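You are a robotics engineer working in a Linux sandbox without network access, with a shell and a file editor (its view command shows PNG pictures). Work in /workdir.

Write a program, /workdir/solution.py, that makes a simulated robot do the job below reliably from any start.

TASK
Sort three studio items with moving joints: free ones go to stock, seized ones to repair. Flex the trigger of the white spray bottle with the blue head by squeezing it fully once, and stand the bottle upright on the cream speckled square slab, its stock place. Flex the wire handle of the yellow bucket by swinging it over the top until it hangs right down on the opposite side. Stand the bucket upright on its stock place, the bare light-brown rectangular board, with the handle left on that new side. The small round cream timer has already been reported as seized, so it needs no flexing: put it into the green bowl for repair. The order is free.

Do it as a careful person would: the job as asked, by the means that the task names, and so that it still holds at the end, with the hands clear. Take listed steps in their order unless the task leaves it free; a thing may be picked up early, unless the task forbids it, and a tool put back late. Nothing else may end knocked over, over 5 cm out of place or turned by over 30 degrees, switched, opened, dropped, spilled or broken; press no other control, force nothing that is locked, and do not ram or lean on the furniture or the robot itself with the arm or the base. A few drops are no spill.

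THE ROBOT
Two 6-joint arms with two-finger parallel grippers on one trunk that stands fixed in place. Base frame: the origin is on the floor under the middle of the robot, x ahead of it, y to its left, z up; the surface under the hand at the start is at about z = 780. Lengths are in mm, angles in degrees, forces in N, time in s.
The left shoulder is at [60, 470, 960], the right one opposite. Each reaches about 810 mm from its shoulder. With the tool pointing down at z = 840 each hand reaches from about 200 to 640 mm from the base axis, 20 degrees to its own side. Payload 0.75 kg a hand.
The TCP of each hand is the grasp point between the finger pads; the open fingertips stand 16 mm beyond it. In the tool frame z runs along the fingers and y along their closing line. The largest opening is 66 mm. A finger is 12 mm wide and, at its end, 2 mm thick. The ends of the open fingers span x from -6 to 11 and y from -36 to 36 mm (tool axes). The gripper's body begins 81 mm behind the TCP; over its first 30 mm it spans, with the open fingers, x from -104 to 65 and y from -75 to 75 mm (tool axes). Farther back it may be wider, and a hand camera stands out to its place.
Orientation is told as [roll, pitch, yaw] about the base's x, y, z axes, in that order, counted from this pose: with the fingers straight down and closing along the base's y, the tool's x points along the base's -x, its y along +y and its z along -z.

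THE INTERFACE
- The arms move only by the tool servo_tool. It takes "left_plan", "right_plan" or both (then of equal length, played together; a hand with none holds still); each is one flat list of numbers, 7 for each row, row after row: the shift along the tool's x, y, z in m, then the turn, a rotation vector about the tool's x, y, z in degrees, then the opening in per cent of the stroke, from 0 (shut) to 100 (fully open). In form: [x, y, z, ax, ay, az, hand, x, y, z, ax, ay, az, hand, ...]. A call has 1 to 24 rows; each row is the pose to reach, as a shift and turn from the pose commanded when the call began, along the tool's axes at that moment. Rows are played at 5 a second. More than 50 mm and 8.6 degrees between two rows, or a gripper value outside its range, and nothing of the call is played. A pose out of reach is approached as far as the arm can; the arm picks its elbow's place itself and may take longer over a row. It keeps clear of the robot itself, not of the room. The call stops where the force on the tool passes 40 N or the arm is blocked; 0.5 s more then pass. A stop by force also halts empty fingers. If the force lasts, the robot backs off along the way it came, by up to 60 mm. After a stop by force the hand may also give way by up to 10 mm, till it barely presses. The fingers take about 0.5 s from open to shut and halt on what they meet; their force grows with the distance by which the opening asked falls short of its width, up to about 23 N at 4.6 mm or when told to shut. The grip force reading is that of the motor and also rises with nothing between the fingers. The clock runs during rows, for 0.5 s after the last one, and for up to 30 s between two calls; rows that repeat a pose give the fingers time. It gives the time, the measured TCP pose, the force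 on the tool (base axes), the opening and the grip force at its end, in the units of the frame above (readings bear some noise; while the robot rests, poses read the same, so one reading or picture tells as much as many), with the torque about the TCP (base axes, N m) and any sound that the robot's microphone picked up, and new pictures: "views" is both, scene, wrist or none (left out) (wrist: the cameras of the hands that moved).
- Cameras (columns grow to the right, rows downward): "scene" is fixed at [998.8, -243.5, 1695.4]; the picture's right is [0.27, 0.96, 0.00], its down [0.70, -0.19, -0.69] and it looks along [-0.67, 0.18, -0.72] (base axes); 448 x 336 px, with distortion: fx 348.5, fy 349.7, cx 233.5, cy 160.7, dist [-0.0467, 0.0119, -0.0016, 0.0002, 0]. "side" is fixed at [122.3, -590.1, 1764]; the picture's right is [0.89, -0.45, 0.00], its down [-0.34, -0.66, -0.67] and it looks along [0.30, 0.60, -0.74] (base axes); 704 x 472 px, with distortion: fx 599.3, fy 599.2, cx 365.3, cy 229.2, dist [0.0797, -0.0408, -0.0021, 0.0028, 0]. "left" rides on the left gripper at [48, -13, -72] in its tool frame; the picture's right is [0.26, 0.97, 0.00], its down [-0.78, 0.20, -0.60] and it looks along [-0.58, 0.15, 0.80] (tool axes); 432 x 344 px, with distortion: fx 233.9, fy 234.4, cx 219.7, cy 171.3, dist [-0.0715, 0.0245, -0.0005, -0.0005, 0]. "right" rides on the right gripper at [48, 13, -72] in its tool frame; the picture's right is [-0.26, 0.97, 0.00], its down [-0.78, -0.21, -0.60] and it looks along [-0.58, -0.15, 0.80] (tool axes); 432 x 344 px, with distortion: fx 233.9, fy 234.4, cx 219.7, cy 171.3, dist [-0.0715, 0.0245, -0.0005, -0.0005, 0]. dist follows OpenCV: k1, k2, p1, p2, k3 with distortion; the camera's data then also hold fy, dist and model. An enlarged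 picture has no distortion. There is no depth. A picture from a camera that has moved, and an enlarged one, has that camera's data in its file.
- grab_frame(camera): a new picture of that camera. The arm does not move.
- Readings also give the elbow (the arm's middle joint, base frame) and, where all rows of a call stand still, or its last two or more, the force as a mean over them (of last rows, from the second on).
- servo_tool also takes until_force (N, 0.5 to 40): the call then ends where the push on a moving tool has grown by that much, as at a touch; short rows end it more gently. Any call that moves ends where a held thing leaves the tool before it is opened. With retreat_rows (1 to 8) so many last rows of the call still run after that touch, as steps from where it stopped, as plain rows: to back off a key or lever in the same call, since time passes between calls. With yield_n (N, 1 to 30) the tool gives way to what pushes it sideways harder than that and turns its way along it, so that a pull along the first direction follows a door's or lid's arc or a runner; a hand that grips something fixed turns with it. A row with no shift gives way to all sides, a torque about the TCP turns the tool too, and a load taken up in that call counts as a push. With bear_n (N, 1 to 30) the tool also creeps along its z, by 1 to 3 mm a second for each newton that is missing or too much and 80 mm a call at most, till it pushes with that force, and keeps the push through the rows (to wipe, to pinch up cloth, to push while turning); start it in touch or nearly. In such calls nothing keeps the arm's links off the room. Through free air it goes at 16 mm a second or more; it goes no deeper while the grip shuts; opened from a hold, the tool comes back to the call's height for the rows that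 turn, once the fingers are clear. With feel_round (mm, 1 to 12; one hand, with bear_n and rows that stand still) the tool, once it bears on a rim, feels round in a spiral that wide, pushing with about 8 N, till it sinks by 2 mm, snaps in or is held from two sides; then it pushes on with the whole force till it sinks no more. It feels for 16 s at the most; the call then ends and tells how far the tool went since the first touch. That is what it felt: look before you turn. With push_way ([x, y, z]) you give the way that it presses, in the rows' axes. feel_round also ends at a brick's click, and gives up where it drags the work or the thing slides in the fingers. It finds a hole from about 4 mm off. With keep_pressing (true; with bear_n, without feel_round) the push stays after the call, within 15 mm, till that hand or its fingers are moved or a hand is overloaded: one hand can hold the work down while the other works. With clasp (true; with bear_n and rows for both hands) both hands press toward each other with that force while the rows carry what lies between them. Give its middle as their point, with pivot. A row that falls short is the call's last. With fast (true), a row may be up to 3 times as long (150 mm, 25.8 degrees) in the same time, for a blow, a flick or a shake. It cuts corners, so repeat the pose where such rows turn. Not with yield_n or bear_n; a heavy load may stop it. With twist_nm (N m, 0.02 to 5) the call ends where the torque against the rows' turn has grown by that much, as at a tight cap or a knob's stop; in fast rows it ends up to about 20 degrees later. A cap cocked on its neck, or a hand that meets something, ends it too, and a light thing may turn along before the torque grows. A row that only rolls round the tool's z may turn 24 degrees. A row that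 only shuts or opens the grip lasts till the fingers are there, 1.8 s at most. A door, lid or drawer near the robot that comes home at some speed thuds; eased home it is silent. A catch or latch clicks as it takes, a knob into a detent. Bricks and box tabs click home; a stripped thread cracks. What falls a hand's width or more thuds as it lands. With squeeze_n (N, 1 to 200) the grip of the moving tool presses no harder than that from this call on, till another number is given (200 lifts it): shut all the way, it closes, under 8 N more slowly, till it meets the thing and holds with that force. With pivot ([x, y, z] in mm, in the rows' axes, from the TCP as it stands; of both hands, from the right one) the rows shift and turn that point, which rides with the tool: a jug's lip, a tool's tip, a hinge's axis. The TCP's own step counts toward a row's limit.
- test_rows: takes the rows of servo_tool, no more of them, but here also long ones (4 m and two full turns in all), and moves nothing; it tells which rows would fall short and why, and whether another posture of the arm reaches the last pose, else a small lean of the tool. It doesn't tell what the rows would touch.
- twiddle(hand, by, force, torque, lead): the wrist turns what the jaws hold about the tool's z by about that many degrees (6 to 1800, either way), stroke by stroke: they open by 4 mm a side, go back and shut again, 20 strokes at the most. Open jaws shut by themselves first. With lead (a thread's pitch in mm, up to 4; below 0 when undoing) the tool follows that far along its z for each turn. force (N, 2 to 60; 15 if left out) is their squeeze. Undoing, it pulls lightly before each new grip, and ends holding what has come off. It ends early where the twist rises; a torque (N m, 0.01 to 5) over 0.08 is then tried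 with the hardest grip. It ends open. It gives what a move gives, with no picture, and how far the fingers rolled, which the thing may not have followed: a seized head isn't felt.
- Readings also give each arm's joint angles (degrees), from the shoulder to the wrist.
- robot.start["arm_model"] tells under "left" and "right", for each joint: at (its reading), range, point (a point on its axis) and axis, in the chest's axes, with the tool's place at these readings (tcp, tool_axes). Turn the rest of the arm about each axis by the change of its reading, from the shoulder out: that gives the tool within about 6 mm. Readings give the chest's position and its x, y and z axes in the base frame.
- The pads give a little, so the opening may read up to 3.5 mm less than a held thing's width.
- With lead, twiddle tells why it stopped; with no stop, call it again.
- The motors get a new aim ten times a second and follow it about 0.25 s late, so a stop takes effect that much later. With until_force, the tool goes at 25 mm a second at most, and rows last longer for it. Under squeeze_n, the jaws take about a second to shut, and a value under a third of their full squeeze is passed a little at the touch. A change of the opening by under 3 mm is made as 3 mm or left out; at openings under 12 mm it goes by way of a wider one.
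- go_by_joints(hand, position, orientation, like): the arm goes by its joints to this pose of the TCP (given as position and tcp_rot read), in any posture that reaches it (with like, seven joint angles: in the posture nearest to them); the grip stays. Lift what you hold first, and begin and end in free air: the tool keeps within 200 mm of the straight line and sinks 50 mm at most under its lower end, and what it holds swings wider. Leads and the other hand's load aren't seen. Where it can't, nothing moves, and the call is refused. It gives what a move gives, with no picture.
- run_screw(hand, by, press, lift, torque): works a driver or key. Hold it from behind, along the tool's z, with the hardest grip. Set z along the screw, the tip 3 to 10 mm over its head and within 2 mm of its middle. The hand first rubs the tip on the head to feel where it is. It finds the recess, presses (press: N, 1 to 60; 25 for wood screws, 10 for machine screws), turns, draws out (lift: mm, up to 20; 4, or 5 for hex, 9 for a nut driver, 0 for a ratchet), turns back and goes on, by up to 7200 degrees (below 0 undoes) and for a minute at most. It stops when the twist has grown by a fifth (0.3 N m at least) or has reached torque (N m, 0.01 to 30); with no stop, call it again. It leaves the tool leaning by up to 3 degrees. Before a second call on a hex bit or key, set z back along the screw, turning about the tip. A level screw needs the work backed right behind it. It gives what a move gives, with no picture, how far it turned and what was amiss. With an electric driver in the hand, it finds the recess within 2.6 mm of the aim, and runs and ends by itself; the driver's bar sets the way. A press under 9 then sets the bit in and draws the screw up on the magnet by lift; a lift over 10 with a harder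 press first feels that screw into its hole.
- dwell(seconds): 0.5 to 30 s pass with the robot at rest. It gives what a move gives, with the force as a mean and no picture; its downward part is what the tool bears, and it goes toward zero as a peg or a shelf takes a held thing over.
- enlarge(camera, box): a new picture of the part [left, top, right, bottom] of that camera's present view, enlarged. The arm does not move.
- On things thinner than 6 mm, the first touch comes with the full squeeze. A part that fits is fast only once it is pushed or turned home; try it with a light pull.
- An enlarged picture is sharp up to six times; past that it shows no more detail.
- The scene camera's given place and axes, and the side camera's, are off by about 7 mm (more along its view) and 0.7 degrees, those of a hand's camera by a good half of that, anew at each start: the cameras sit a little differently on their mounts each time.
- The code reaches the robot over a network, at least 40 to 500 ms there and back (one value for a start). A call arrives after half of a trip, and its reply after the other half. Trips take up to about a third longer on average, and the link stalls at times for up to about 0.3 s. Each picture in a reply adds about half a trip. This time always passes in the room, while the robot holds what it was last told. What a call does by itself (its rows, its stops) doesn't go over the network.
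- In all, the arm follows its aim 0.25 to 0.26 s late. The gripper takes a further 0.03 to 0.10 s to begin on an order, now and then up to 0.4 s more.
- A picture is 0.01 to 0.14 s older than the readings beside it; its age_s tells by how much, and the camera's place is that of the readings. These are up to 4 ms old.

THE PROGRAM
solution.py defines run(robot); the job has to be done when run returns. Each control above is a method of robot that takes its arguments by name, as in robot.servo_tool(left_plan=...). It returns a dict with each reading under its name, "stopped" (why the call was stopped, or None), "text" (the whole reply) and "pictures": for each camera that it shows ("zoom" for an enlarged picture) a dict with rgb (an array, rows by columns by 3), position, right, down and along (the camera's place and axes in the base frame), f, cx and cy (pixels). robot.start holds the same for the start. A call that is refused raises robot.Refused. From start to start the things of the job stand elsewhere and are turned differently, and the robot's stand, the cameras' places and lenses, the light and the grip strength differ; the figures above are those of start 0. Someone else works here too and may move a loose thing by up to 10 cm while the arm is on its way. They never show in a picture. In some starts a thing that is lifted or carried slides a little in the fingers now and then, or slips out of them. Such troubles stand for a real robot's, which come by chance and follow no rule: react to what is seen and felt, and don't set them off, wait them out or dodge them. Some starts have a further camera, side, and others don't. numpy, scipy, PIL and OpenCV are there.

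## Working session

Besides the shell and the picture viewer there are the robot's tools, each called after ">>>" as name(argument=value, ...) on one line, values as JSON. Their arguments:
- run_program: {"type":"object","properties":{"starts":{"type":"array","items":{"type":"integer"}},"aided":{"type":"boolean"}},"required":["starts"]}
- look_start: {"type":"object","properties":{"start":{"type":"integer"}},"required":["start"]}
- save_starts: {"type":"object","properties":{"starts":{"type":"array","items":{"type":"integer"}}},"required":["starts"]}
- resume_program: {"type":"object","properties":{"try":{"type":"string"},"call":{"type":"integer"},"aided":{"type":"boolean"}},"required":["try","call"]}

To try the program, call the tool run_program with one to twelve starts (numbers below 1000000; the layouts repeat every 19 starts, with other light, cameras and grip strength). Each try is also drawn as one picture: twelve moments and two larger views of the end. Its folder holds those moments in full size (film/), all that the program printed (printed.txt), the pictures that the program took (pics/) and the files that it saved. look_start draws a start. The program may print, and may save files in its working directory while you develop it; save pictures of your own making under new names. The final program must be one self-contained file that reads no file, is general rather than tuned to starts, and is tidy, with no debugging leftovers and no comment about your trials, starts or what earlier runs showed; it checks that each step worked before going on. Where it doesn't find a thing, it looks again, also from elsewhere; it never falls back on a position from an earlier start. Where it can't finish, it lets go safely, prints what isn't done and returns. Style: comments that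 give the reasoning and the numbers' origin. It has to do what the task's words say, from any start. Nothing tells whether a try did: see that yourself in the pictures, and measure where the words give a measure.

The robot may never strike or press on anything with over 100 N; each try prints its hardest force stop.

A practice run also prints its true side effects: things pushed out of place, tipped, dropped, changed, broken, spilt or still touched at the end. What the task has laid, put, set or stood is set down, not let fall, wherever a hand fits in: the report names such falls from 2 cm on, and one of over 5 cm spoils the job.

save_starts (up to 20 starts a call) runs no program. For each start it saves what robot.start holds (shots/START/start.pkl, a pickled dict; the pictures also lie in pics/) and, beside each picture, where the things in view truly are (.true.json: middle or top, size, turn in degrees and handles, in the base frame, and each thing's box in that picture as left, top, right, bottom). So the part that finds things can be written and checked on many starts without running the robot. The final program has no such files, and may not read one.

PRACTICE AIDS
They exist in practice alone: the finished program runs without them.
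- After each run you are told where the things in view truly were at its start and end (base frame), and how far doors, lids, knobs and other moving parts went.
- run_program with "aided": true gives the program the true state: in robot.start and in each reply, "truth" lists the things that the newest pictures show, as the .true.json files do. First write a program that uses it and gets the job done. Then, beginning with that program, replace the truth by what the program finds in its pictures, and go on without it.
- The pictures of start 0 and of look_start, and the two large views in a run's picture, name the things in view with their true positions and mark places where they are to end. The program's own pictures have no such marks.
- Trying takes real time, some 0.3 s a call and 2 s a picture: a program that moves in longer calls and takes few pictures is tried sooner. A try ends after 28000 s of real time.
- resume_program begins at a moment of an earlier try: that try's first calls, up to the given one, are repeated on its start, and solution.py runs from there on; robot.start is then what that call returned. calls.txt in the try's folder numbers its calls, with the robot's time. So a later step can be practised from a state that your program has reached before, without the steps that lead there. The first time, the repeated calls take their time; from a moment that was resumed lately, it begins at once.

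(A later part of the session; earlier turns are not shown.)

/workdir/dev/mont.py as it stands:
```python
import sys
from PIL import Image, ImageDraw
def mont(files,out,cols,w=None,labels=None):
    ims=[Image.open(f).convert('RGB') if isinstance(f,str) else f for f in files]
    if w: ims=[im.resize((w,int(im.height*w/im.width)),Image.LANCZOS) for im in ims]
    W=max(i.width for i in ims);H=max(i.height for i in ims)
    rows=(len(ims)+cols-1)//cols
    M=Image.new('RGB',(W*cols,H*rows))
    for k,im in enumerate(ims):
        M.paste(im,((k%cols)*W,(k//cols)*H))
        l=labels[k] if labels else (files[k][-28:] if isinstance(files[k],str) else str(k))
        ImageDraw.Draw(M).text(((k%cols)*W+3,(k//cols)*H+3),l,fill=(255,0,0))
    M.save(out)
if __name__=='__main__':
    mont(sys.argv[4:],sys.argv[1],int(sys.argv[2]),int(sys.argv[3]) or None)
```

>>> run_program(starts=[323,324,325,326,327,328,329,330], aided=true)

```text
start 323: the program ran to its end; ended at 459 s after 355 calls; force stops 0; side effects: none; picture: runs/047_start323/film.png
truly, at the start (base frame, mm): kitchen timer middle [304.0, 220.0, 797.0], turned 9.0 degrees; scrap bowl middle [324.0, 389.0, 806.0], turned 92.0 degrees; reclaim bucket handle middle [347.0, -240.0, 1018.0], turned to 93.0 degrees (shut 93.0, open -93.0); trigger of the water sprayer middle [570.0, 92.0, 939.0], turned to -0.0 degrees (shut 0.0, open 22.0); water sprayer middle [570.0, 63.0, 882.0], turned -90.0 degrees; kiln shelf middle [531.0, 311.0, 785.0], turned -85.0 degrees; reclaim bucket middle [480.0, -240.0, 912.0], turned -90.0 degrees; spare board middle [400.0, 20.0, 783.0], turned -90.0 degrees; dial middle [304.0, 220.0, 828.0], turned to 0.0 degrees (shut 0.0, open 355.0)
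truly, at the end (base frame, mm): kitchen timer middle [327.0, 385.0, 804.0], turned 40.0 degrees; scrap bowl middle [324.0, 389.0, 806.0], turned 92.0 degrees; reclaim bucket handle middle [514.0, -37.0, 1025.0], turned to -93.0 degrees (shut 93.0, open -93.0); trigger of the water sprayer middle [527.0, 351.0, 949.0], turned to -0.0 degrees (shut 0.0, open 22.0); water sprayer middle [529.0, 322.0, 892.0], turned -85.0 degrees; kiln shelf middle [531.0, 311.0, 785.0], turned -85.0 degrees; reclaim bucket middle [397.0, 24.0, 919.0], turned -118.0 degrees; spare board middle [400.0, 20.0, 783.0], turned -90.0 degrees; dial middle [327.0, 385.0, 835.0], turned to 0.0 degrees (shut 0.0, open 355.0)
truly, parts that move: reclaim bucket handle turns from 93 (shut) to -93 (open) degrees: 93 at the start, -93 to 93 on the way, -93 at the end; trigger of the water sprayer turns from 0 (shut) to 22 (open) degrees: -0 at the start, -0 to 22 on the way, -0 at the end; dial turns from 0 (shut) to 355 (open) degrees: 0 at the start, 0 to 0 on the way, 0 at the end
timer into the bowl: the timer is not seen in the bowl; looking again
done: timer into the bowl
done: spray bottle flexed and on the slab
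done: bucket handle swung over and bucket on the board

start 324: the program ran to its end; ended at 756 s after 518 calls; force stops 0; side effects: none; picture: runs/047_start324/film.png
truly, at the start (base frame, mm): kitchen timer middle [324.0, 93.0, 797.0], turned -142.0 degrees; scrap bowl middle [335.0, 275.0, 806.0], turned -120.0 degrees; reclaim bucket handle middle [347.0, -390.0, 1018.0], turned to 93.0 degrees (shut 93.0, open -93.0); trigger of the water sprayer middle [570.0, -58.0, 939.0], turned to -0.0 degrees (shut 0.0, open 22.0); water sprayer middle [570.0, -87.0, 882.0], turned -90.0 degrees; kiln shelf middle [540.0, 174.0, 785.0], turned -171.0 degrees; reclaim bucket middle [480.0, -390.0, 912.0], turned -90.0 degrees; spare board middle [400.0, -130.0, 783.0], turned -90.0 degrees
truly, at the end (base frame, mm): kitchen timer middle [336.0, 277.0, 804.0], turned -122.0 degrees; scrap bowl middle [335.0, 275.0, 806.0], turned -120.0 degrees; reclaim bucket handle middle [523.0, -175.0, 1025.0], turned to -93.0 degrees (shut 93.0, open -93.0); trigger of the water sprayer middle [541.0, 222.0, 949.0], turned to -0.0 degrees (shut 0.0, open 22.0); water sprayer middle [541.0, 193.0, 892.0], turned -89.0 degrees; kiln shelf middle [540.0, 174.0, 785.0], turned -171.0 degrees; reclaim bucket middle [399.0, -129.0, 919.0], turned -110.0 degrees; spare board middle [400.0, -130.0, 783.0], turned -90.0 degrees; dial middle [336.0, 277.0, 835.0], turned to 0.0 degrees (shut 0.0, open 355.0)
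truly, parts that move: reclaim bucket handle turns from 93 (shut) to -93 (open) degrees: 93 at the start, -93 to 93 on the way, -93 at the end; trigger of the water sprayer turns from 0 (shut) to 22 (open) degrees: -0 at the start, -0 to 22 on the way, -0 at the end; dial turns from 0 (shut) to 355 (open) degrees: 0 at the start, 0 to 0 on the way, 0 at the end
done: timer into the bowl
done: spray bottle flexed and on the slab
bucket handle swung over and bucket on the board: the fingers missed the handle; looking again
bucket handle swung over and bucket on the board: the fingers missed the handle; looking again
done: bucket handle swung over and bucket on the board

start 325: the program ran to its end; ended at 369 s after 300 calls; force stops 0; side effects: none; picture: runs/047_start325/film.png
truly, at the start (base frame, mm): kitchen timer middle [314.0, 222.0, 797.0], turned -2.0 degrees; scrap bowl middle [294.0, 439.0, 806.0], turned 96.0 degrees; reclaim bucket handle middle [297.0, -240.0, 1018.0], turned to 93.0 degrees (shut 93.0, open -93.0); trigger of the water sprayer middle [520.0, 92.0, 939.0], turned to -0.0 degrees (shut 0.0, open 22.0); water sprayer middle [520.0, 63.0, 882.0], turned -90.0 degrees; kiln shelf middle [491.0, 291.0, 785.0], turned 70.0 degrees; reclaim bucket middle [430.0, -240.0, 912.0], turned -90.0 degrees; spare board middle [350.0, 20.0, 783.0], turned -90.0 degrees; dial middle [314.0, 222.0, 828.0], turned to 0.0 degrees (shut 0.0, open 355.0); pat of clay middle [553.0, -496.0, 800.0], turned -2.0 degrees; pat of clay middle [553.0, -400.0, 800.0], turned -90.0 degrees
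truly, at the end (base frame, mm): kitchen timer middle [295.0, 438.0, 804.0], turned 35.0 degrees; scrap bowl middle [294.0, 439.0, 806.0], turned 96.0 degrees; reclaim bucket handle middle [465.0, -43.0, 1025.0], turned to -93.0 degrees (shut 93.0, open -93.0); trigger of the water sprayer middle [494.0, 332.0, 949.0], turned to -0.0 degrees (shut 0.0, open 22.0); water sprayer middle [494.0, 303.0, 892.0], turned -90.0 degrees; kiln shelf middle [491.0, 291.0, 785.0], turned 70.0 degrees; reclaim bucket middle [347.0, 19.0, 919.0], turned -118.0 degrees; spare board middle [350.0, 20.0, 783.0], turned -90.0 degrees; dial middle [295.0, 438.0, 835.0], turned to 0.0 degrees (shut 0.0, open 355.0); pat of clay middle [553.0, -496.0, 800.0], turned -2.0 degrees; pat of clay middle [553.0, -400.0, 800.0], turned -90.0 degrees
truly, parts that move: reclaim bucket handle turns from 93 (shut) to -93 (open) degrees: 93 at the start, -93 to 93 on the way, -93 at the end; trigger of the water sprayer turns from 0 (shut) to 22 (open) degrees: -0 at the start, -0 to 22 on the way, -0 at the end; dial turns from 0 (shut) to 355 (open) degrees: 0 at the start, 0 to 0 on the way, 0 at the end
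done: timer into the bowl
done: spray bottle flexed and on the slab
done: bucket handle swung over and bucket on the board

start 326: the program ran to its end; ended at 302 s after 319 calls; force stops 0; side effects: none; picture: runs/047_start326/film.png
truly, at the start (base frame, mm): kitchen timer middle [402.0, 219.0, 797.0], turned 73.0 degrees; scrap bowl middle [354.0, 460.0, 806.0], turned 117.0 degrees; reclaim bucket handle middle [347.0, -240.0, 1018.0], turned to 93.0 degrees (shut 93.0, open -93.0); trigger of the water sprayer middle [570.0, 92.0, 939.0], turned to -0.0 degrees (shut 0.0, open 22.0); water sprayer middle [570.0, 63.0, 882.0], turned -90.0 degrees; kiln shelf middle [553.0, 335.0, 785.0], turned -97.0 degrees; reclaim bucket middle [480.0, -240.0, 912.0], turned -90.0 degrees; spare board middle [400.0, 20.0, 783.0], turned -90.0 degrees; dial middle [402.0, 219.0, 828.0], turned to 0.0 degrees (shut 0.0, open 355.0)
truly, at the end (base frame, mm): kitchen timer middle [354.0, 463.0, 804.0], turned 107.0 degrees; scrap bowl middle [354.0, 460.0, 806.0], turned 117.0 degrees; reclaim bucket handle middle [511.0, -56.0, 1025.0], turned to -93.0 degrees (shut 93.0, open -93.0); trigger of the water sprayer middle [551.0, 376.0, 949.0], turned to -0.0 degrees (shut 0.0, open 22.0); water sprayer middle [554.0, 347.0, 892.0], turned -84.0 degrees; kiln shelf middle [555.0, 333.0, 785.0], turned -97.0 degrees; reclaim bucket middle [401.0, 19.0, 919.0], turned -124.0 degrees; spare board middle [400.0, 20.0, 783.0], turned -90.0 degrees; dial middle [354.0, 463.0, 835.0], turned to 0.0 degrees (shut 0.0, open 355.0)
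truly, parts that move: reclaim bucket handle turns from 93 (shut) to -93 (open) degrees: 93 at the start, -93 to 93 on the way, -93 at the end; trigger of the water sprayer turns from 0 (shut) to 22 (open) degrees: -0 at the start, -0 to 22 on the way, -0 at the end; dial turns from 0 (shut) to 355 (open) degrees: 0 at the start, 0 to 0 on the way, 0 at the end
done: timer into the bowl
done: spray bottle flexed and on the slab
done: bucket handle swung over and bucket on the board

start 327: the program ran to its end; ended at 376 s after 306 calls; force stops 0; side effects: none; picture: runs/047_start327/film.png
truly, at the start (base frame, mm): kitchen timer middle [393.0, 163.0, 797.0], turned -102.0 degrees; scrap bowl middle [353.0, 393.0, 806.0], turned -71.0 degrees; reclaim bucket handle middle [347.0, -290.0, 1018.0], turned to 93.0 degrees (shut 93.0, open -93.0); trigger of the water sprayer middle [570.0, 42.0, 939.0], turned to -0.0 degrees (shut 0.0, open 22.0); water sprayer middle [570.0, 13.0, 882.0], turned -90.0 degrees; kiln shelf middle [545.0, 250.0, 785.0], turned -4.0 degrees; reclaim bucket middle [480.0, -290.0, 912.0], turned -90.0 degrees; spare board middle [400.0, -30.0, 783.0], turned -90.0 degrees
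truly, at the end (base frame, mm): kitchen timer middle [351.0, 391.0, 804.0], turned -73.0 degrees; scrap bowl middle [352.0, 393.0, 806.0], turned -71.0 degrees; reclaim bucket handle middle [515.0, -100.0, 1025.0], turned to -93.0 degrees (shut 93.0, open -93.0); trigger of the water sprayer middle [548.0, 288.0, 949.0], turned to -0.0 degrees (shut 0.0, open 22.0); water sprayer middle [546.0, 259.0, 892.0], turned -94.0 degrees; kiln shelf middle [545.0, 250.0, 785.0], turned -4.0 degrees; reclaim bucket middle [398.0, -38.0, 919.0], turned -118.0 degrees; spare board middle [400.0, -30.0, 783.0], turned -90.0 degrees; dial middle [351.0, 391.0, 835.0], turned to 0.0 degrees (shut 0.0, open 355.0)
truly, parts that move: reclaim bucket handle turns from 93 (shut) to -93 (open) degrees: 93 at the start, -93 to 93 on the way, -93 at the end; trigger of the water sprayer turns from 0 (shut) to 22 (open) degrees: -0 at the start, -0 to 22 on the way, -0 at the end; dial turns from 0 (shut) to 355 (open) degrees: 0 at the start, 0 to 0 on the way, 0 at the end
done: timer into the bowl
done: spray bottle flexed and on the slab
done: bucket handle swung over and bucket on the board

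start 328: the program ran to its end; ended at 425 s after 346 calls; force stops 0; side effects: reclaim bucket tipped; reclaim bucket is still touched; picture: runs/047_start328/film.png
truly, at the start (base frame, mm): kitchen timer middle [313.0, 160.0, 797.0], turned 102.0 degrees; scrap bowl middle [373.0, 400.0, 806.0], turned 15.0 degrees; reclaim bucket handle middle [347.0, -290.0, 1018.0], turned to 93.0 degrees (shut 93.0, open -93.0); trigger of the water sprayer middle [570.0, 42.0, 939.0], turned to -0.0 degrees (shut 0.0, open 22.0); water sprayer middle [570.0, 13.0, 882.0], turned -90.0 degrees; kiln shelf middle [510.0, 220.0, 785.0], turned -90.0 degrees; reclaim bucket middle [480.0, -290.0, 912.0], turned -90.0 degrees; spare board middle [400.0, -30.0, 783.0], turned -90.0 degrees
truly, at the end (base frame, mm): kitchen timer middle [372.0, 401.0, 804.0], turned 139.0 degrees; scrap bowl middle [371.0, 400.0, 806.0], turned 15.0 degrees; reclaim bucket handle middle [114.0, -369.0, 910.0], turned to 93.0 degrees (shut 93.0, open -93.0); trigger of the water sprayer middle [507.0, 266.0, 949.0], turned to -0.0 degrees (shut 0.0, open 22.0); water sprayer middle [510.0, 236.0, 892.0], turned -86.0 degrees; kiln shelf middle [510.0, 220.0, 785.0], turned -90.0 degrees; reclaim bucket middle [268.0, -300.0, 928.0], turned -73.0 degrees; spare board middle [400.0, -30.0, 783.0], turned -90.0 degrees; dial middle [372.0, 401.0, 835.0], turned to 0.0 degrees (shut 0.0, open 355.0)
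truly, parts that move: reclaim bucket handle turns from 93 (shut) to -93 (open) degrees: 93 at the start, 76.7 to 93 on the way, 93 at the end; trigger of the water sprayer turns from 0 (shut) to 22 (open) degrees: -0 at the start, -0 to 22 on the way, -0 at the end; dial turns from 0 (shut) to 355 (open) degrees: 0 at the start, 0 to 0 on the way, 0 at the end
done: timer into the bowl
done: spray bottle flexed and on the slab
bucket handle swung over and bucket on the board: the fingers missed the handle; looking again
bucket handle swung over and bucket on the board: the bucket is no longer where it was; looking again
bucket handle swung over and bucket on the board: the bucket is no longer where it was; looking again
bucket handle swung over and bucket on the board: the bucket is no longer where it was; looking again
bucket handle swung over and bucket on the board: the bucket is no longer where it was; looking again
bucket handle swung over and bucket on the board: the bucket is no longer where it was; looking again
NOT done: bucket handle swung over and bucket on the board

start 329: the program ran to its end; ended at 750 s after 696 calls; force stops 0; side effects: mister tipped; mister was dropped, not set down; picture: runs/047_start329/film.png
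truly, at the start (base frame, mm): kitchen timer middle [320.0, 220.0, 797.0], turned 49.0 degrees; scrap bowl middle [294.0, 367.0, 806.0], turned 178.0 degrees; reclaim bucket handle middle [297.0, -240.0, 1018.0], turned to 93.0 degrees (shut 93.0, open -93.0); trigger of the water sprayer middle [520.0, 103.0, 939.0], turned to -0.0 degrees (shut 0.0, open 22.0); water sprayer middle [521.0, 74.0, 882.0], turned -87.0 degrees; kiln shelf middle [490.0, 301.0, 785.0], turned 104.0 degrees; reclaim bucket middle [430.0, -240.0, 912.0], turned -90.0 degrees; spare board middle [350.0, 20.0, 783.0], turned -90.0 degrees; dial middle [320.0, 220.0, 828.0], turned to 0.0 degrees (shut 0.0, open 355.0); pat of clay middle [553.0, -496.0, 800.0], turned -2.0 degrees; pat of clay middle [553.0, -400.0, 800.0], turned -90.0 degrees
truly, at the end (base frame, mm): kitchen timer middle [294.0, 367.0, 804.0], turned 73.0 degrees; scrap bowl middle [294.0, 367.0, 806.0], turned 178.0 degrees; reclaim bucket handle middle [435.0, -35.0, 1025.0], turned to -93.0 degrees (shut 93.0, open -93.0); trigger of the water sprayer middle [629.0, 366.0, 820.0], turned to -0.0 degrees (shut 0.0, open 22.0); water sprayer middle [635.0, 302.0, 815.0], turned -22.0 degrees; kiln shelf middle [496.0, 331.0, 785.0], turned 104.0 degrees; reclaim bucket middle [313.0, 17.0, 919.0], turned -113.0 degrees; spare board middle [306.0, 18.0, 783.0], turned -88.0 degrees; dial middle [294.0, 367.0, 835.0], turned to 0.0 degrees (shut 0.0, open 355.0); pat of clay middle [553.0, -496.0, 800.0], turned -2.0 degrees; pat of clay middle [553.0, -400.0, 800.0], turned -90.0 degrees
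truly, parts that move: reclaim bucket handle turns from 93 (shut) to -93 (open) degrees: 93 at the start, -93 to 93 on the way, -93 at the end; trigger of the water sprayer turns from 0 (shut) to 22 (open) degrees: -0 at the start, -0 to 22 on the way, -0 at the end; dial turns from 0 (shut) to 355 (open) degrees: 0 at the start, 0 to 0 on the way, 0 at the end
timer into the bowl: the timer is no longer where it was; looking again
timer into the bowl: the timer is no longer where it was; looking again
timer into the bowl: the timer is no longer where it was; looking again
timer into the bowl: the timer is no longer where it was; looking again
timer into the bowl: the timer is no longer where it was; looking again
done: timer into the bowl
spray bottle flexed and on the slab: the bottle clings to the fingers; looking again
spray bottle flexed and on the slab: the bottle is no longer where it was; looking again
spray bottle flexed and on the slab: the bottle is no longer where it was; looking again
spray bottle flexed and on the slab: the bottle is no longer where it was; looking again
spray bottle flexed and on the slab: the bottle is no longer where it was; looking again
spray bottle flexed and on the slab: the bottle is no longer where it was; looking again
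NOT done: spray bottle flexed and on the slab
done: bucket handle swung over and bucket on the board

start 330: the program ran to its end; ended at 345 s after 329 calls; force stops 0; side effects: none; picture: runs/047_start330/film.png
truly, at the start (base frame, mm): kitchen timer middle [390.0, 110.0, 797.0], turned -169.0 degrees; scrap bowl middle [387.0, 283.0, 806.0], turned 55.0 degrees; reclaim bucket handle middle [397.0, -340.0, 1018.0], turned to 93.0 degrees (shut 93.0, open -93.0); trigger of the water sprayer middle [624.0, -41.0, 939.0], turned to -0.0 degrees (shut 0.0, open 22.0); water sprayer middle [624.0, -70.0, 882.0], turned -90.0 degrees; kiln shelf middle [605.0, 189.0, 785.0], turned 8.0 degrees; reclaim bucket middle [530.0, -340.0, 912.0], turned -90.0 degrees; spare board middle [450.0, -80.0, 783.0], turned -90.0 degrees
truly, at the end (base frame, mm): kitchen timer middle [387.0, 287.0, 804.0], turned -149.0 degrees; scrap bowl middle [387.0, 283.0, 806.0], turned 55.0 degrees; reclaim bucket handle middle [558.0, -163.0, 1025.0], turned to -93.0 degrees (shut 93.0, open -93.0); trigger of the water sprayer middle [607.0, 240.0, 949.0], turned to -0.0 degrees (shut 0.0, open 22.0); water sprayer middle [608.0, 211.0, 892.0], turned -88.0 degrees; kiln shelf middle [605.0, 189.0, 785.0], turned 8.0 degrees; reclaim bucket middle [452.0, -84.0, 919.0], turned -126.0 degrees; spare board middle [450.0, -80.0, 783.0], turned -90.0 degrees; dial middle [387.0, 287.0, 835.0], turned to 0.0 degrees (shut 0.0, open 355.0)
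truly, parts that move: reclaim bucket handle turns from 93 (shut) to -93 (open) degrees: 93 at the start, -93 to 93 on the way, -93 at the end; trigger of the water sprayer turns from 0 (shut) to 22 (open) degrees: -0 at the start, -0 to 22 on the way, -0 at the end; dial turns from 0 (shut) to 355 (open) degrees: 0 at the start, 0 to 0 on the way, 0 at the end
done: timer into the bowl
done: spray bottle flexed and on the slab
done: bucket handle swung over and bucket on the board
```

```bash
cd /workdir; awk '/done: spray/{p=1} p' runs/047_start328/log.txt | cut -c1-190 | head -90
```

```text
181 220s PRINT done: spray bottle flexed and on the slab
183 220s confirm board True
185 220s   sight scene bucket 0.85 [ 488.6 -295.3  780.2   10.5] err [ 8.6 -5.3]
187 220s   sight side bucket 0.98 [ 488.4 -297.8  780.    -0.6] err [ 8.4 -7.8]
188 234s travel right p [ 226.3 -256.3 1085.9] q [ 90. -15. 121. -57.  97.  14.] gap 65.9 grip 0.0 F [0.9 1.3 6.8]
189 234s   track bucket True [ 482.  -325.7  776.1   -0.1    0.7   -0.3    0.2] sup 0.75
189 234s match_handle -1 0.0 [0.79, -6.0, -93.0]
189 234s plan ('right', (array([ 488.5, -296.6,  780.1,   -6. ]), 1, -15, -35, 'board', -30))
190 236s travel right p [ 231.2 -231.  1084.1] q [ 88.  -8. 114. -56. 100.  16.] gap 65.9 grip 0.0 F [ -0.3 -12.7  -4.8]
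191 236s   track bucket+h True [ 481.2 -327.   781.4   -5.2    1.    -1.2   -0.4] sup 0.71
193 238s   track bucket+h True [ 483.2 -325.3  787.6   -5.5    0.6   -1.6   -0.3] sup 0.56
195 240s   TRUE bucket [ 425. -320.  912.  -95.    0.]
195 240s   track bucket+h True [ 471.9 -317.2  786.7   -1.4    0.2   -1.    -0.4] sup 0.39
197 242s   track bucket+h True [ 471.1 -317.6  786.3   -1.     0.1   -0.6   -0.5] sup 0.47
200 244s   track bucket+h True [ 469.9 -317.   786.8   -1.     0.1   -0.4   -0.5] sup 0.48
203 247s   track bucket+h True [ 469.7 -317.   786.2   -0.9    0.1   -0.2   -0.5] sup 0.49
203 247s close_in bucket err [-0.3  0.4  1. ]
207 252s   TRUE bucket [ 432. -323.  912.  -95.    0.]
207 252s   track bucket+h True [ 471.1 -320.1  786.5   -1.5    0.5    0.1   -0.9] sup 0.43
209 254s   TRUE bucket [ 438. -326.  913.  -95.    0.]
209 254s   TRUE handle [83.8]
209 254s   follow -83: roller 0.79+0.59 d [-4.7 -4.7] sw -85.1 rim 0.41 d [-0.  -0.2 -0.7] -> [ 475.7 -325.2  785.4   -1.7    0.    -0.1   -1.1]
211 257s   TRUE bucket [ 435. -324.  925.  -96.    8.]
211 257s   follow -72: roller 0.58+0.52 d [-10.1  -3.1] sw -74.4 rim 0.01 d [-0.1  0.  -0.6] -> [ 477.8 -335.5  783.8   -3.    -0.1    0.2   -2.7]
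213 259s   TRUE bucket [ 448. -337.  930.  -91.   11.]
213 259s   follow -68: roller 0.47+0.42 d [ 0.9 -5.1] sw -68.6 rim 0.10 d [0.2 0.6 1.4] -> [ 477.8 -335.5  783.8   -3.    -0.1    0.2   -2.7]
215 261s   TRUE bucket [ 449. -344.  930.  -86.   12.]
215 261s   follow -60: roller 0.35+0.26 d [0.4 3.7] sw -55.2 rim 0.40 d [-2.4  2.8 -8.2] -> [ 475.5 -332.7  775.5   -2.9   -1.3   -2.1   -3.2]
216 263s fingers right (30.0,) {} p [ 352.7 -324.6 1107.7] q [ 59. -23. 126. -69.  72.   0.] gap 30.0 grip 0.4 F [ 0.8  2.6 -7.6]
217 263s   TRUE bucket [ 447. -344.  936.  -86.   17.]
219 265s   TRUE bucket [ 452. -344.  935.  -87.   15.]
219 265s   follow -53: roller 0.39+0.37 d [ 0.3 -9.2] sw -59.0 rim 0.31 d [-1.2  0.7 -1.8] -> [ 474.2 -332.   773.7   -2.9   -1.7   -2.9   -3.3]
221 266s   TRUE bucket [ 454. -345.  936.  -87.   16.]
221 266s   TRUE handle [77.6]
221 266s   follow -47: roller 0.51+0.44 d [-4.1 -8.8] sw -52.0 rim 0.27 d [-1.2 -0.1 -1.8] -> [ 480.8 -336.6  767.6   -2.7   -2.6   -3.2   -2.7]
223 268s   TRUE bucket [ 464. -349.  938.  -86.   19.]
223 268s   follow -40: roller 0.52+0.41 d [ 0.9 -4.3] sw -44.0 rim 0.28 d [-0.4 -0.  -0.5] -> [ 482.2 -335.7  763.    -2.5   -3.4   -3.1   -2.4]
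225 270s   TRUE bucket [ 471. -351.  941.  -86.   22.]
225 270s   follow -33: roller 0.53+0.34 d [-1.7 -2.7] sw -37.8 rim 0.22 d [-0.2  0.3 -0.3] -> [ 482.2 -335.7  763.    -2.5   -3.4   -3.1   -2.4]
227 272s   TRUE bucket [ 479. -353.  943.  -86.   24.]
227 272s   follow -27: roller 0.48+0.34 d [-2.3 -6.9] sw -30.8 rim 0.15 d [0.5 0.3 0.8] -> [ 482.2 -335.7  763.    -2.5   -3.4   -3.1   -2.4]
229 274s   TRUE bucket [ 487. -355.  945.  -87.   27.]
229 274s   follow -20: roller 0.48+0.43 d [ -7.  -10.7] sw -23.7 rim 0.08 d [1.3 0.4 2.1] -> [ 482.2 -335.7  763.    -2.5   -3.4   -3.1   -2.4]
231 275s   TRUE bucket [ 495. -357.  946.  -88.   30.]
231 275s   TRUE handle [79.8]
231 275s   follow -13: roller 0.46+0.50 d [ -9.3 -13.2] sw -15.3 rim 0.00 d [-0.  0. -0.] -> [ 478.8 -344.8  748.8   -4.1   -3.1   -2.    -4.1]
233 277s   TRUE bucket [ 511. -362.  947.  -89.   36.]
233 277s   TRUE handle [92.6]
233 277s   follow -7: roller 0.29+0.21 d [7.7 6.6] sw -12.4 rim 0.01 d [ 0.2 -0.   0.1] -> [ 478.8 -344.8  748.8   -4.1   -3.1   -2.    -4.1]
235 279s   TRUE bucket [ 520. -361.  947.  -87.   39.]
235 279s   follow 0: roller 0.35+0.35 d [6.9 7.7] sw -4.7 rim 0.00 d [0. 0. 0.] -> [ 478.8 -344.8  748.8   -4.1   -3.1   -2.    -4.1]
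241 285s   TRUE bucket [ 519. -360.  947.  -80.   37.]
241 285s   follow 0: roller 0.20+0.28 d [7.2 1.7] sw -5.1 rim 0.00 d [-0. -0. -0.] -> [ 478.8 -344.8  748.8   -4.1   -3.1   -2.    -4.1]
246 291s   TRUE bucket [ 523. -363.  947.  -73.   38.]
246 291s   follow 0: roller 0.33+0.39 d [7.8 3.4] sw -4.5 rim 0.07 d [-0.3 -0.2 -0.6] -> [ 478.8 -344.8  748.8   -4.1   -3.1   -2.    -4.1]
248 291s confirm board True
251 296s fingers right (0,) {} p [ 478.9 -338.5 1142.7] q [  -3.   -3.   95.   56.   68. -120.] gap 11.6 grip 33.4 F [ 6.6 -2.2  1.3]
252 296s   TRUE bucket [ 519. -362.  947.  -71.   36.]
252 296s   TRUE handle [83.8]
252 296s PRINT bucket handle swung over and bucket on the board: the fingers missed the handle; looking again
253 298s fingers right (25.6,) {} p [ 478.6 -338.9 1142.1] q [  -3.   -3.   96.   55.   68. -119.] gap 25.6 grip 0.6 F [10.4 -2.4  4.1]
254 298s   TRUE bucket [ 522. -363.  947.  -71.   37.]
254 298s   TRUE handle [90.6]
256 306s travel right p [ 300.4 -469.5 1158.4] q [ -0. -19.  91.   1. 109.  -0.] gap 25.5 grip 0.0 F [ 3.9 -1.7 -4.9]
257 306s   TRUE bucket [ 268. -300.  928.  -73.   66.]
257 306s   TRUE handle [93.]
258 306s confirm board True
262 306s   sight scene bucket 0.58 [ 256.4 -298.2  780.3    1.1] err [-11.6   1.8]
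266 306s   sight side bucket 0.24 [ 378.9 -176.9  779.9   -1.7] err [110.9 123.1]
268 317s travel left p [ 195.5 -176.7 1208.8] q [ 85.  27.  50. -41.  39. 157.] gap 65.9 grip 0.0 F [-1.7 21.6 -8.5]
269 317s   track bucket False [ 256.4 -298.2  780.3   -1.5    0.     0.     0. ] sup 0.29
269 317s PRINT bucket handle swung over and bucket on the board: the bucket is no longer where it was; looking again
270 320s fingers left (66.0,) {} p [ 195.6 -176.9 1209.3] q [ 85.  27.  50. -41.  39. 157.] gap 65.9 grip 0.1 F [-1.6 18.4 -6.3]
274 329s travel left p [ 303.   468.7 1155.8] q [ -0. -19.  91.   0. 108.   0.] gap 65.9 grip 0.2 F [11.8 -1.   7.4]
276 329s confirm board True
280 329s   sight scene bucket 0.57 [ 256.4 -298.1  780.2   -2. ] err [-11.6   1.9]
284 329s   sight side bucket 0.24 [ 378.8 -176.9  779.9   -1.9] err [110.8 123.1]
286 341s travel left p [ 187.8 -176.8 1211.5] q [ 86.  27.  50. -41.  39. 157.] gap 65.9 grip 0.2 F [-1.2 23.9 -7.3]
287 341s   track bucket False [ 256.4 -298.1  780.2   -1.5    0.     0.     0. ] sup 0.32
287 341s PRINT bucket handle swung over and bucket on the board: the bucket is no longer where it was; looking again
288 343s fingers left (66.0,) {} p [ 187.8 -177.  1212. ] q [ 86.  27.  50. -41.  39. 157.] gap 65.9 grip 0.0 F [-0.2 19.5 -6.8]
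292 353s travel left p [ 301.3  469.4 1156.4] q [  0. -19.  91.   0. 109.  -0.] gap 65.9 grip 0.1 F [12.3 -1.1  7.9]
294 353s confirm board True
298 353s   sight scene bucket 0.57 [ 256.3 -298.2  780.2   -0.9] err [-11.7   1.8]
302 353s   sight side bucket 0.23 [ 378.7 -176.6  779.9   -0.2] err [110.7 123.4]
304 365s travel left p [ 188.6 -178.7 1213.9] q [ 86.  28.  49. -41.  39. 157.] gap 65.9 grip 0.1 F [-2.  20.4 -8.3]
305 365s   track bucket False [ 256.3 -298.2  780.2   -1.5    0.     0.     0. ] sup 0.31
305 365s PRINT bucket handle swung over and bucket on the board: the bucket is no longer where it was; looking again
306 367s fingers left (66.0,) {} p [ 188.9 -178.8 1214. ] q [ 86.  28.  49. -41.  39. 157.] gap 65.9 grip 0.1 F [-1.2 15.3 -5.4]
310 377s travel left p [ 302.9  470.6 1157.6] q [ -0. -19.  90.   0. 109.  -1.] gap 65.9 grip 0.0 F [12.4 -1.5  8.3]
```

View /workdir/runs/047_start328/film.png

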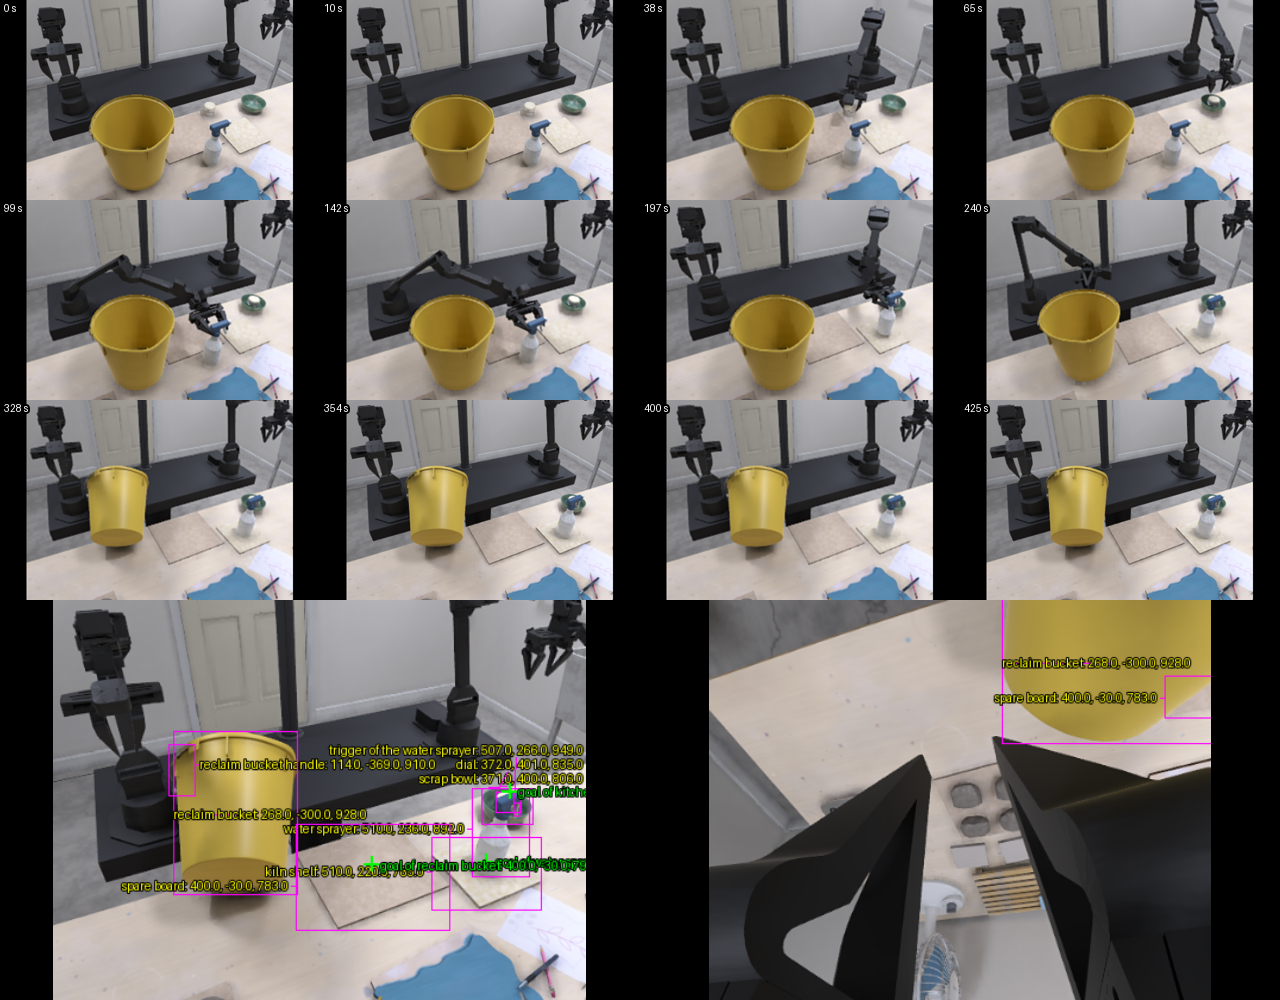

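```bash
cd /workdir/runs/047_start328; python3 ../../dev/mont.py ../../dev/m.png 3 432 v191.jpg v193.jpg v195.jpg v203.jpg v207.jpg v211.jpg; cd ..; awk '/done: bucket|NOT done/{exit} {print}' 047_start329/log.txt | grep -v "sight\|confirm" | cut -c1-170 | sed -n 1,95p
```

```text
33 22s travel left p [ 272.   265.1 1002.5] q [ 44. -11. 113.  -0.  78.   0.] gap 65.9 grip 0.1 F [ 2.1 -0.5  7.7]
34 22s   track timer True [322.4 223.5 767.9 -43.9  -0.7  -0.3  -0.2] sup 0.77
36 24s   track timer True [321.4 221.6 770.5 -44.   -1.6  -0.5  -0.2] sup 0.77
38 26s   track timer False [321.4 221.6 770.5 -44.   -1.6  -0.5  -0.2] sup 0.25
38 26s PRINT timer into the bowl: the timer is no longer where it was; looking again
39 28s fingers left (66.0,) {} p [320.1 221.4 876.4] q [ 44.  11. 113.  -1.  58.   1.] gap 65.9 grip 0.0 F [-6.9  7.4  1.8]
42 35s travel left p [ 300.3  469.  1157.5] q [ -0. -19.  91.   0. 109.  -0.] gap 65.9 grip 0.1 F [  0.1  -1.1 -10.8]
49 40s travel left p [ 274.4  266.7 1000.4] q [ 44. -11. 114.  -0.  77.   0.] gap 65.9 grip 0.2 F [0.3 0.7 6.2]
50 40s   track timer False [323.2 215.6 780.  -44.    0.    0.    0. ] sup 0.15
50 40s PRINT timer into the bowl: the timer is no longer where it was; looking again
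51 42s fingers left (66.0,) {} p [274.2 266.8 999.9] q [ 44. -11. 114.  -0.  77.   0.] gap 65.9 grip 0.1 F [0.1 1.7 4.3]
54 48s travel left p [ 301.7  468.5 1156. ] q [ -0. -19.  91.   1. 109.  -0.] gap 65.9 grip 0.0 F [ 0.7 -1.1 -9.6]
61 54s travel left p [ 274.1  265.  1002.4] q [ 44. -11. 113.  -1.  77.   0.] gap 65.9 grip 0.0 F [ 3.3 -0.2  7.1]
62 54s   track timer True [322.2 222.6 768.4 -44.   -1.   -0.3  -0.1] sup 0.79
64 56s   track timer False [322.2 222.6 768.4 -44.   -1.   -0.3  -0.1] sup 0.32
64 56s PRINT timer into the bowl: the timer is no longer where it was; looking again
65 58s fingers left (66.0,) {} p [299.7 246.1 914.7] q [ 43.   2. 117.  -1.  63.  -0.] gap 65.9 grip 0.0 F [-0.1 -0.3  4.9]
68 64s travel left p [ 299.   467.6 1156.5] q [  0. -19.  91.   0. 109.   0.] gap 65.9 grip 0.2 F [ 0.9 -0.9 -9. ]
75 69s travel left p [ 275.   267.2 1004.1] q [ 44. -11. 113.  -1.  77.  -0.] gap 65.9 grip 0.0 F [ 3.1 -1.   7.9]
76 69s   track timer True [321.  220.1 767.2 -44.1  -1.5   0.1  -0. ] sup 0.81
78 72s   track timer False [321.  220.1 767.2 -44.1  -1.5   0.1  -0. ] sup 0.32
78 72s PRINT timer into the bowl: the timer is no longer where it was; looking again
79 74s fingers left (66.0,) {} p [300.1 239.1 910.2] q [ 45.   3. 116.  -1.  62.   1.] gap 65.9 grip 0.0 F [ 0.5 -0.1  5. ]
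82 80s travel left p [ 304.2  471.2 1154.8] q [ -1. -18.  91.   0. 109.  -1.] gap 65.9 grip 0.0 F [ -0.8  -1.7 -10.4]
89 85s travel left p [ 272.4  264.1 1002.8] q [ 44. -11. 113.  -0.  78.   1.] gap 65.9 grip 0.0 F [ 3.  -1.   7.3]
90 85s   track timer True [321.4 219.6 768.4 -44.   -1.8  -0.   -0.1] sup 0.78
92 88s   track timer True [328.5 219.3 757.3 -44.3  -0.9   0.4   0. ] sup 0.37
94 90s   TRUE timer [270. 252. 797.  50.   0.]
94 90s   track timer False [328.5 219.3 757.3 -44.3  -0.9   0.4   0. ] sup 0.02
94 90s PRINT timer into the bowl: the timer is no longer where it was; looking again
95 92s fingers left (66.0,) {} p [328.3 219.9 862.4] q [ 44.  13. 113.  -2.  55.   0.] gap 65.9 grip 0.1 F [-9.7  6.8  2.5]
98 98s travel left p [ 300.2  469.8 1155.8] q [ -0. -19.  91.   1. 109.  -1.] gap 65.9 grip 0.0 F [-0.4 -1.  -9.6]
105 104s travel left p [227.5 297.8 999.3] q [ 46. -21. 123.  -0.  78.   0.] gap 65.9 grip 0.1 F [ 9.7 -7.1  4.6]
106 104s   track timer True [271.6 258.1 769.  -46.1  -0.2  -0.2  -0.2] sup 0.69
109 107s   track timer True [271.6 253.9 770.9 -46.2  -1.4  -0.6  -0.2] sup 0.84
111 109s   track timer True [270.8 254.9 770.8 -46.6  -1.3  -0.3  -0. ] sup 0.86
116 114s   track timer True [271.  254.8 771.2 -46.8  -1.3  -0.4   0. ] sup 0.85
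116 114s close_in timer err [-0.5 -0.4 -0. ]
122 121s   track timer True [270.8 254.7 771.  -47.1  -1.4  -0.5   0.1] sup 0.80
124 125s fingers left (0,) {} p [270.5 254.  808.8] q [ 46.  11. 130.  -1.  40.  -0.] gap 60.6 grip 33.6 F [-0.9  1.   7.1]
127 130s picked ('timer', 62.0, 86.5) p [270.3 254.  895.3] q [ 46.  -1. 124.  -1.  57.  -0.] gap 60.6 grip 33.0 F [ -0.7   0.4 -11.5]
128 130s   TRUE timer [270. 252. 884.  50.   0.]
131 134s   TRUE timer [306. 363. 881.  73.   0.]
131 134s   track bowl True [293.1 369.7 771.9 -24.5  -1.4  -0.6   0.1] sup 0.59
133 136s   TRUE timer [293. 369. 871.  73.   1.]
133 136s   track bowl True [293.1 369.6 772.2 -24.3  -1.2  -0.8   0. ] sup 0.71
136 144s STOP stopped in row 18 (left hand): the force on the tool changed by as much as was asked; the commanded pose now l
137 145s set_down level 815.2 p [293.9 368.4 816.4] q [ 24.   3. 140.  -1.  38.   0.] gap 60.6 grip 33.1 F [ 5.7 -1.7 -3.1]
138 145s   TRUE timer [294. 367. 804.  73.   0.]
139 148s fingers left (66.0,) {} p [293.8 368.5 816.6] q [ 24.   3. 140.  -1.  38.   0.] gap 65.9 grip 0.0 F [-4.   1.3 -2.3]
143 153s   track bowl True [292.3 370.1 772.2 -24.5  -1.   -0.3   0.1] sup 0.85
143 153s   track timer True [307.6 365.5 753.8 -24.5  -0.8   0.4   0.2] sup 0.62
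145 158s travel left p [ 301.1  469.9 1157.4] q [  0. -19.  91.  -0. 109.  -0.] gap 65.9 grip 0.0 F [ -9.2  -0.4 -13.3]
145 158s PRINT done: timer into the bowl
154 175s travel left p [408.7  58.3 963.9] q [ 71.  35.  93.  86. -76. -52.] gap 65.9 grip 0.2 F [ 2.6 -1.5  4.1]
155 175s   track bottle True [531.3  53.9 771.6  93.2  -0.5   1.8   0.1] sup 0.79
157 178s   track bottle True [530.3  55.7 773.8  92.7  -1.    0.9   0.9] sup 0.68
159 179s   track bottle True [529.8  55.6 774.5  92.6  -1.1   0.4   0.9] sup 0.67
161 181s   track bottle True [529.6  55.4 774.3  92.8  -1.    0.2   0.9] sup 0.66
165 185s   track bottle True [529.7  55.8 774.8  92.9  -0.9  -0.    0.9] sup 0.66
165 185s close_in bottle err [-0.8 -0.1  0. ]
170 194s fingers left (0,) {'squeeze': 15} p [522.5  70.1 938.4] q [ 57.  44.  83.  77. -64. -52.] gap 50.4 grip 13.1 F [ 0.3 -0.3  4.6]
171 194s   TRUE bottle [519.  78. 882. -87.   0.]
171 194s   TRUE trigger [20.]
172 196s fingers left (0,) {} p [522.4  70.1 938.2] q [ 57.  44.  83.  76. -64. -52.] gap 49.3 grip 29.2 F [ 2.2 -4.5  3.8]
173 196s   TRUE trigger [22.]
174 199s fingers left (66.0,) {} p [522.6  70.4 938.4] q [ 57.  44.  83.  76. -64. -52.] gap 65.9 grip 0.1 F [ 1.5 -0.9 -0.1]
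175 199s   TRUE bottle [519.  70. 882. -86.   0.]
175 199s   TRUE trigger [-0.]
178 202s   TRUE bottle [521.  68. 883. -86.   2.]
178 202s   track bottle True [527.2  51.8 774.6  92.7  -0.2   0.2   0.9] sup 0.61
181 206s   TRUE bottle [510.  66. 884. -87.   7.]
181 206s   track bottle True [508.6  50.5 777.   89.8  -0.7   0.1   0.9] sup 0.51
185 211s   TRUE bottle [520.  66. 883. -87.   6.]
185 211s   track bottle False [529.7  55.8 774.8  92.9  -0.9  -0.    0.9] sup 0.32
187 214s   TRUE bottle [508.  64. 884. -88.   6.]
187 214s   track bottle True [507.9  52.7 775.3  88.2  -0.6   0.1   1. ] sup 0.40
190 218s   TRUE bottle [519.  65. 883. -87.   5.]
190 218s   track bottle True [529.6  51.8 774.4  91.    0.1   0.2   1.3] sup 0.45
193 222s   TRUE bottle [507.  65. 884. -87.   7.]
193 222s   track bottle True [507.1  51.8 776.1  88.   -0.8  -0.1   1. ] sup 0.46
193 222s PRINT spray bottle flexed and on the slab: the bottle clings to the fingers; looking again
194 224s fingers left (66.0,) {} p [502.2  68.1 948.1] q [ 60.  41.  86.  79. -65. -53.] gap 65.9 grip 0.0 F [-0.3  1.7 -7.1]
199 240s travel left p [ 296.1  471.3 1160.2] q [ -1. -20.  91.   1. 109.  -1.] gap 65.9 grip 0.1 F [ -8.8  -1.9 -12.6]
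200 240s   TRUE slab [496. 331. 785. 104.   0.]
200 240s   TRUE board [307.  18. 783. -88.   0.]
200 240s   TRUE bottle [635. 302. 815. -22.  90.]
216 251s travel left p [ 208.4  325.1 1156.2] q [ 44. -19.  92.   0. 118.  -1.] gap 65.9 grip 0.0 F [ -6.4   7.6 -12. ]
229 262s travel left p [ 300.4  468.5 1156.7] q [  0. -19.  90.   0. 110.   0.] gap 65.9 grip 0.1 F [-8.2 -0.4 -8.9]
230 264s travel right p [ 207.2 -322.6 1159.7] q [ 45. -19.  91.  -0. 119.   0.] gap 65.9 grip 0.1 F [8.5 6.9 8.5]
243 275s travel right p [ 297.8 -470.8 1157. ] q [ -0. -20.  91.   0. 109.  -1.] gap 65.9 grip 0.1 F [-0.6  1.3 -1.7]
244 276s travel left p [ 259.3  419.9 1161. ] q [ 14. -19.  91.  -0. 119.  -1.] gap 65.9 grip 0.1 F [ 9.7 -1.4  7.4]
257 286s travel left p [ 299.3  467.3 1157.4] q [  1. -20.  91.   0. 109.   0.] gap 65.9 grip 0.0 F [ 6.3 -0.8  7.9]
258 288s travel right p [ 260.2 -418.1 1164.5] q [ 15. -20.  90.  -0. 119.   0.] gap 65.9 grip 0.0 F [ -3.9  -2.4 -10.8]
268 295s travel right p [ 298.  -470.3 1157.4] q [  0. -20.  91.  -0. 109.  -0.] gap 65.9 grip 0.0 F [7.5 2.1 8.1]
```

View /workdir/dev/m.png

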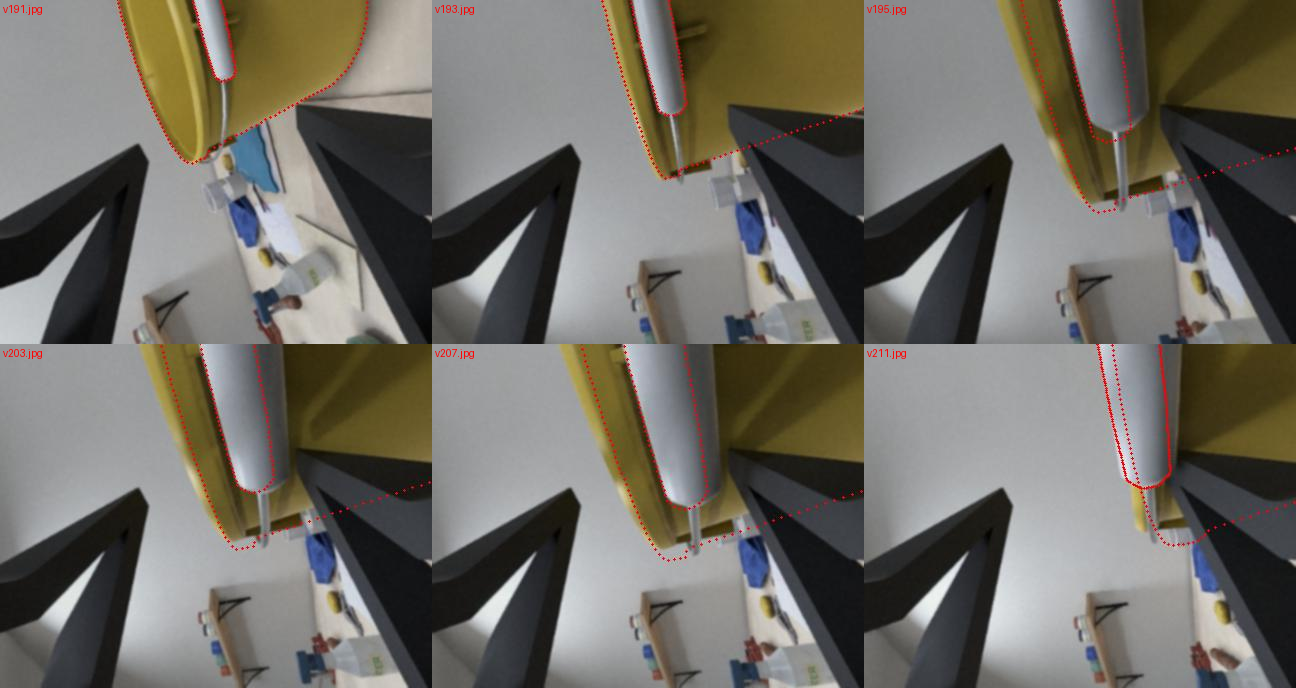

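```bash
cd /workdir/runs/047_start329; python3 ../../dev/mont.py ../../dev/m.png 4 400 v034.jpg v038.jpg v050.jpg v064.jpg v165.jpg v178.jpg v181.jpg v187.jpg
```

```text
(no output)
```

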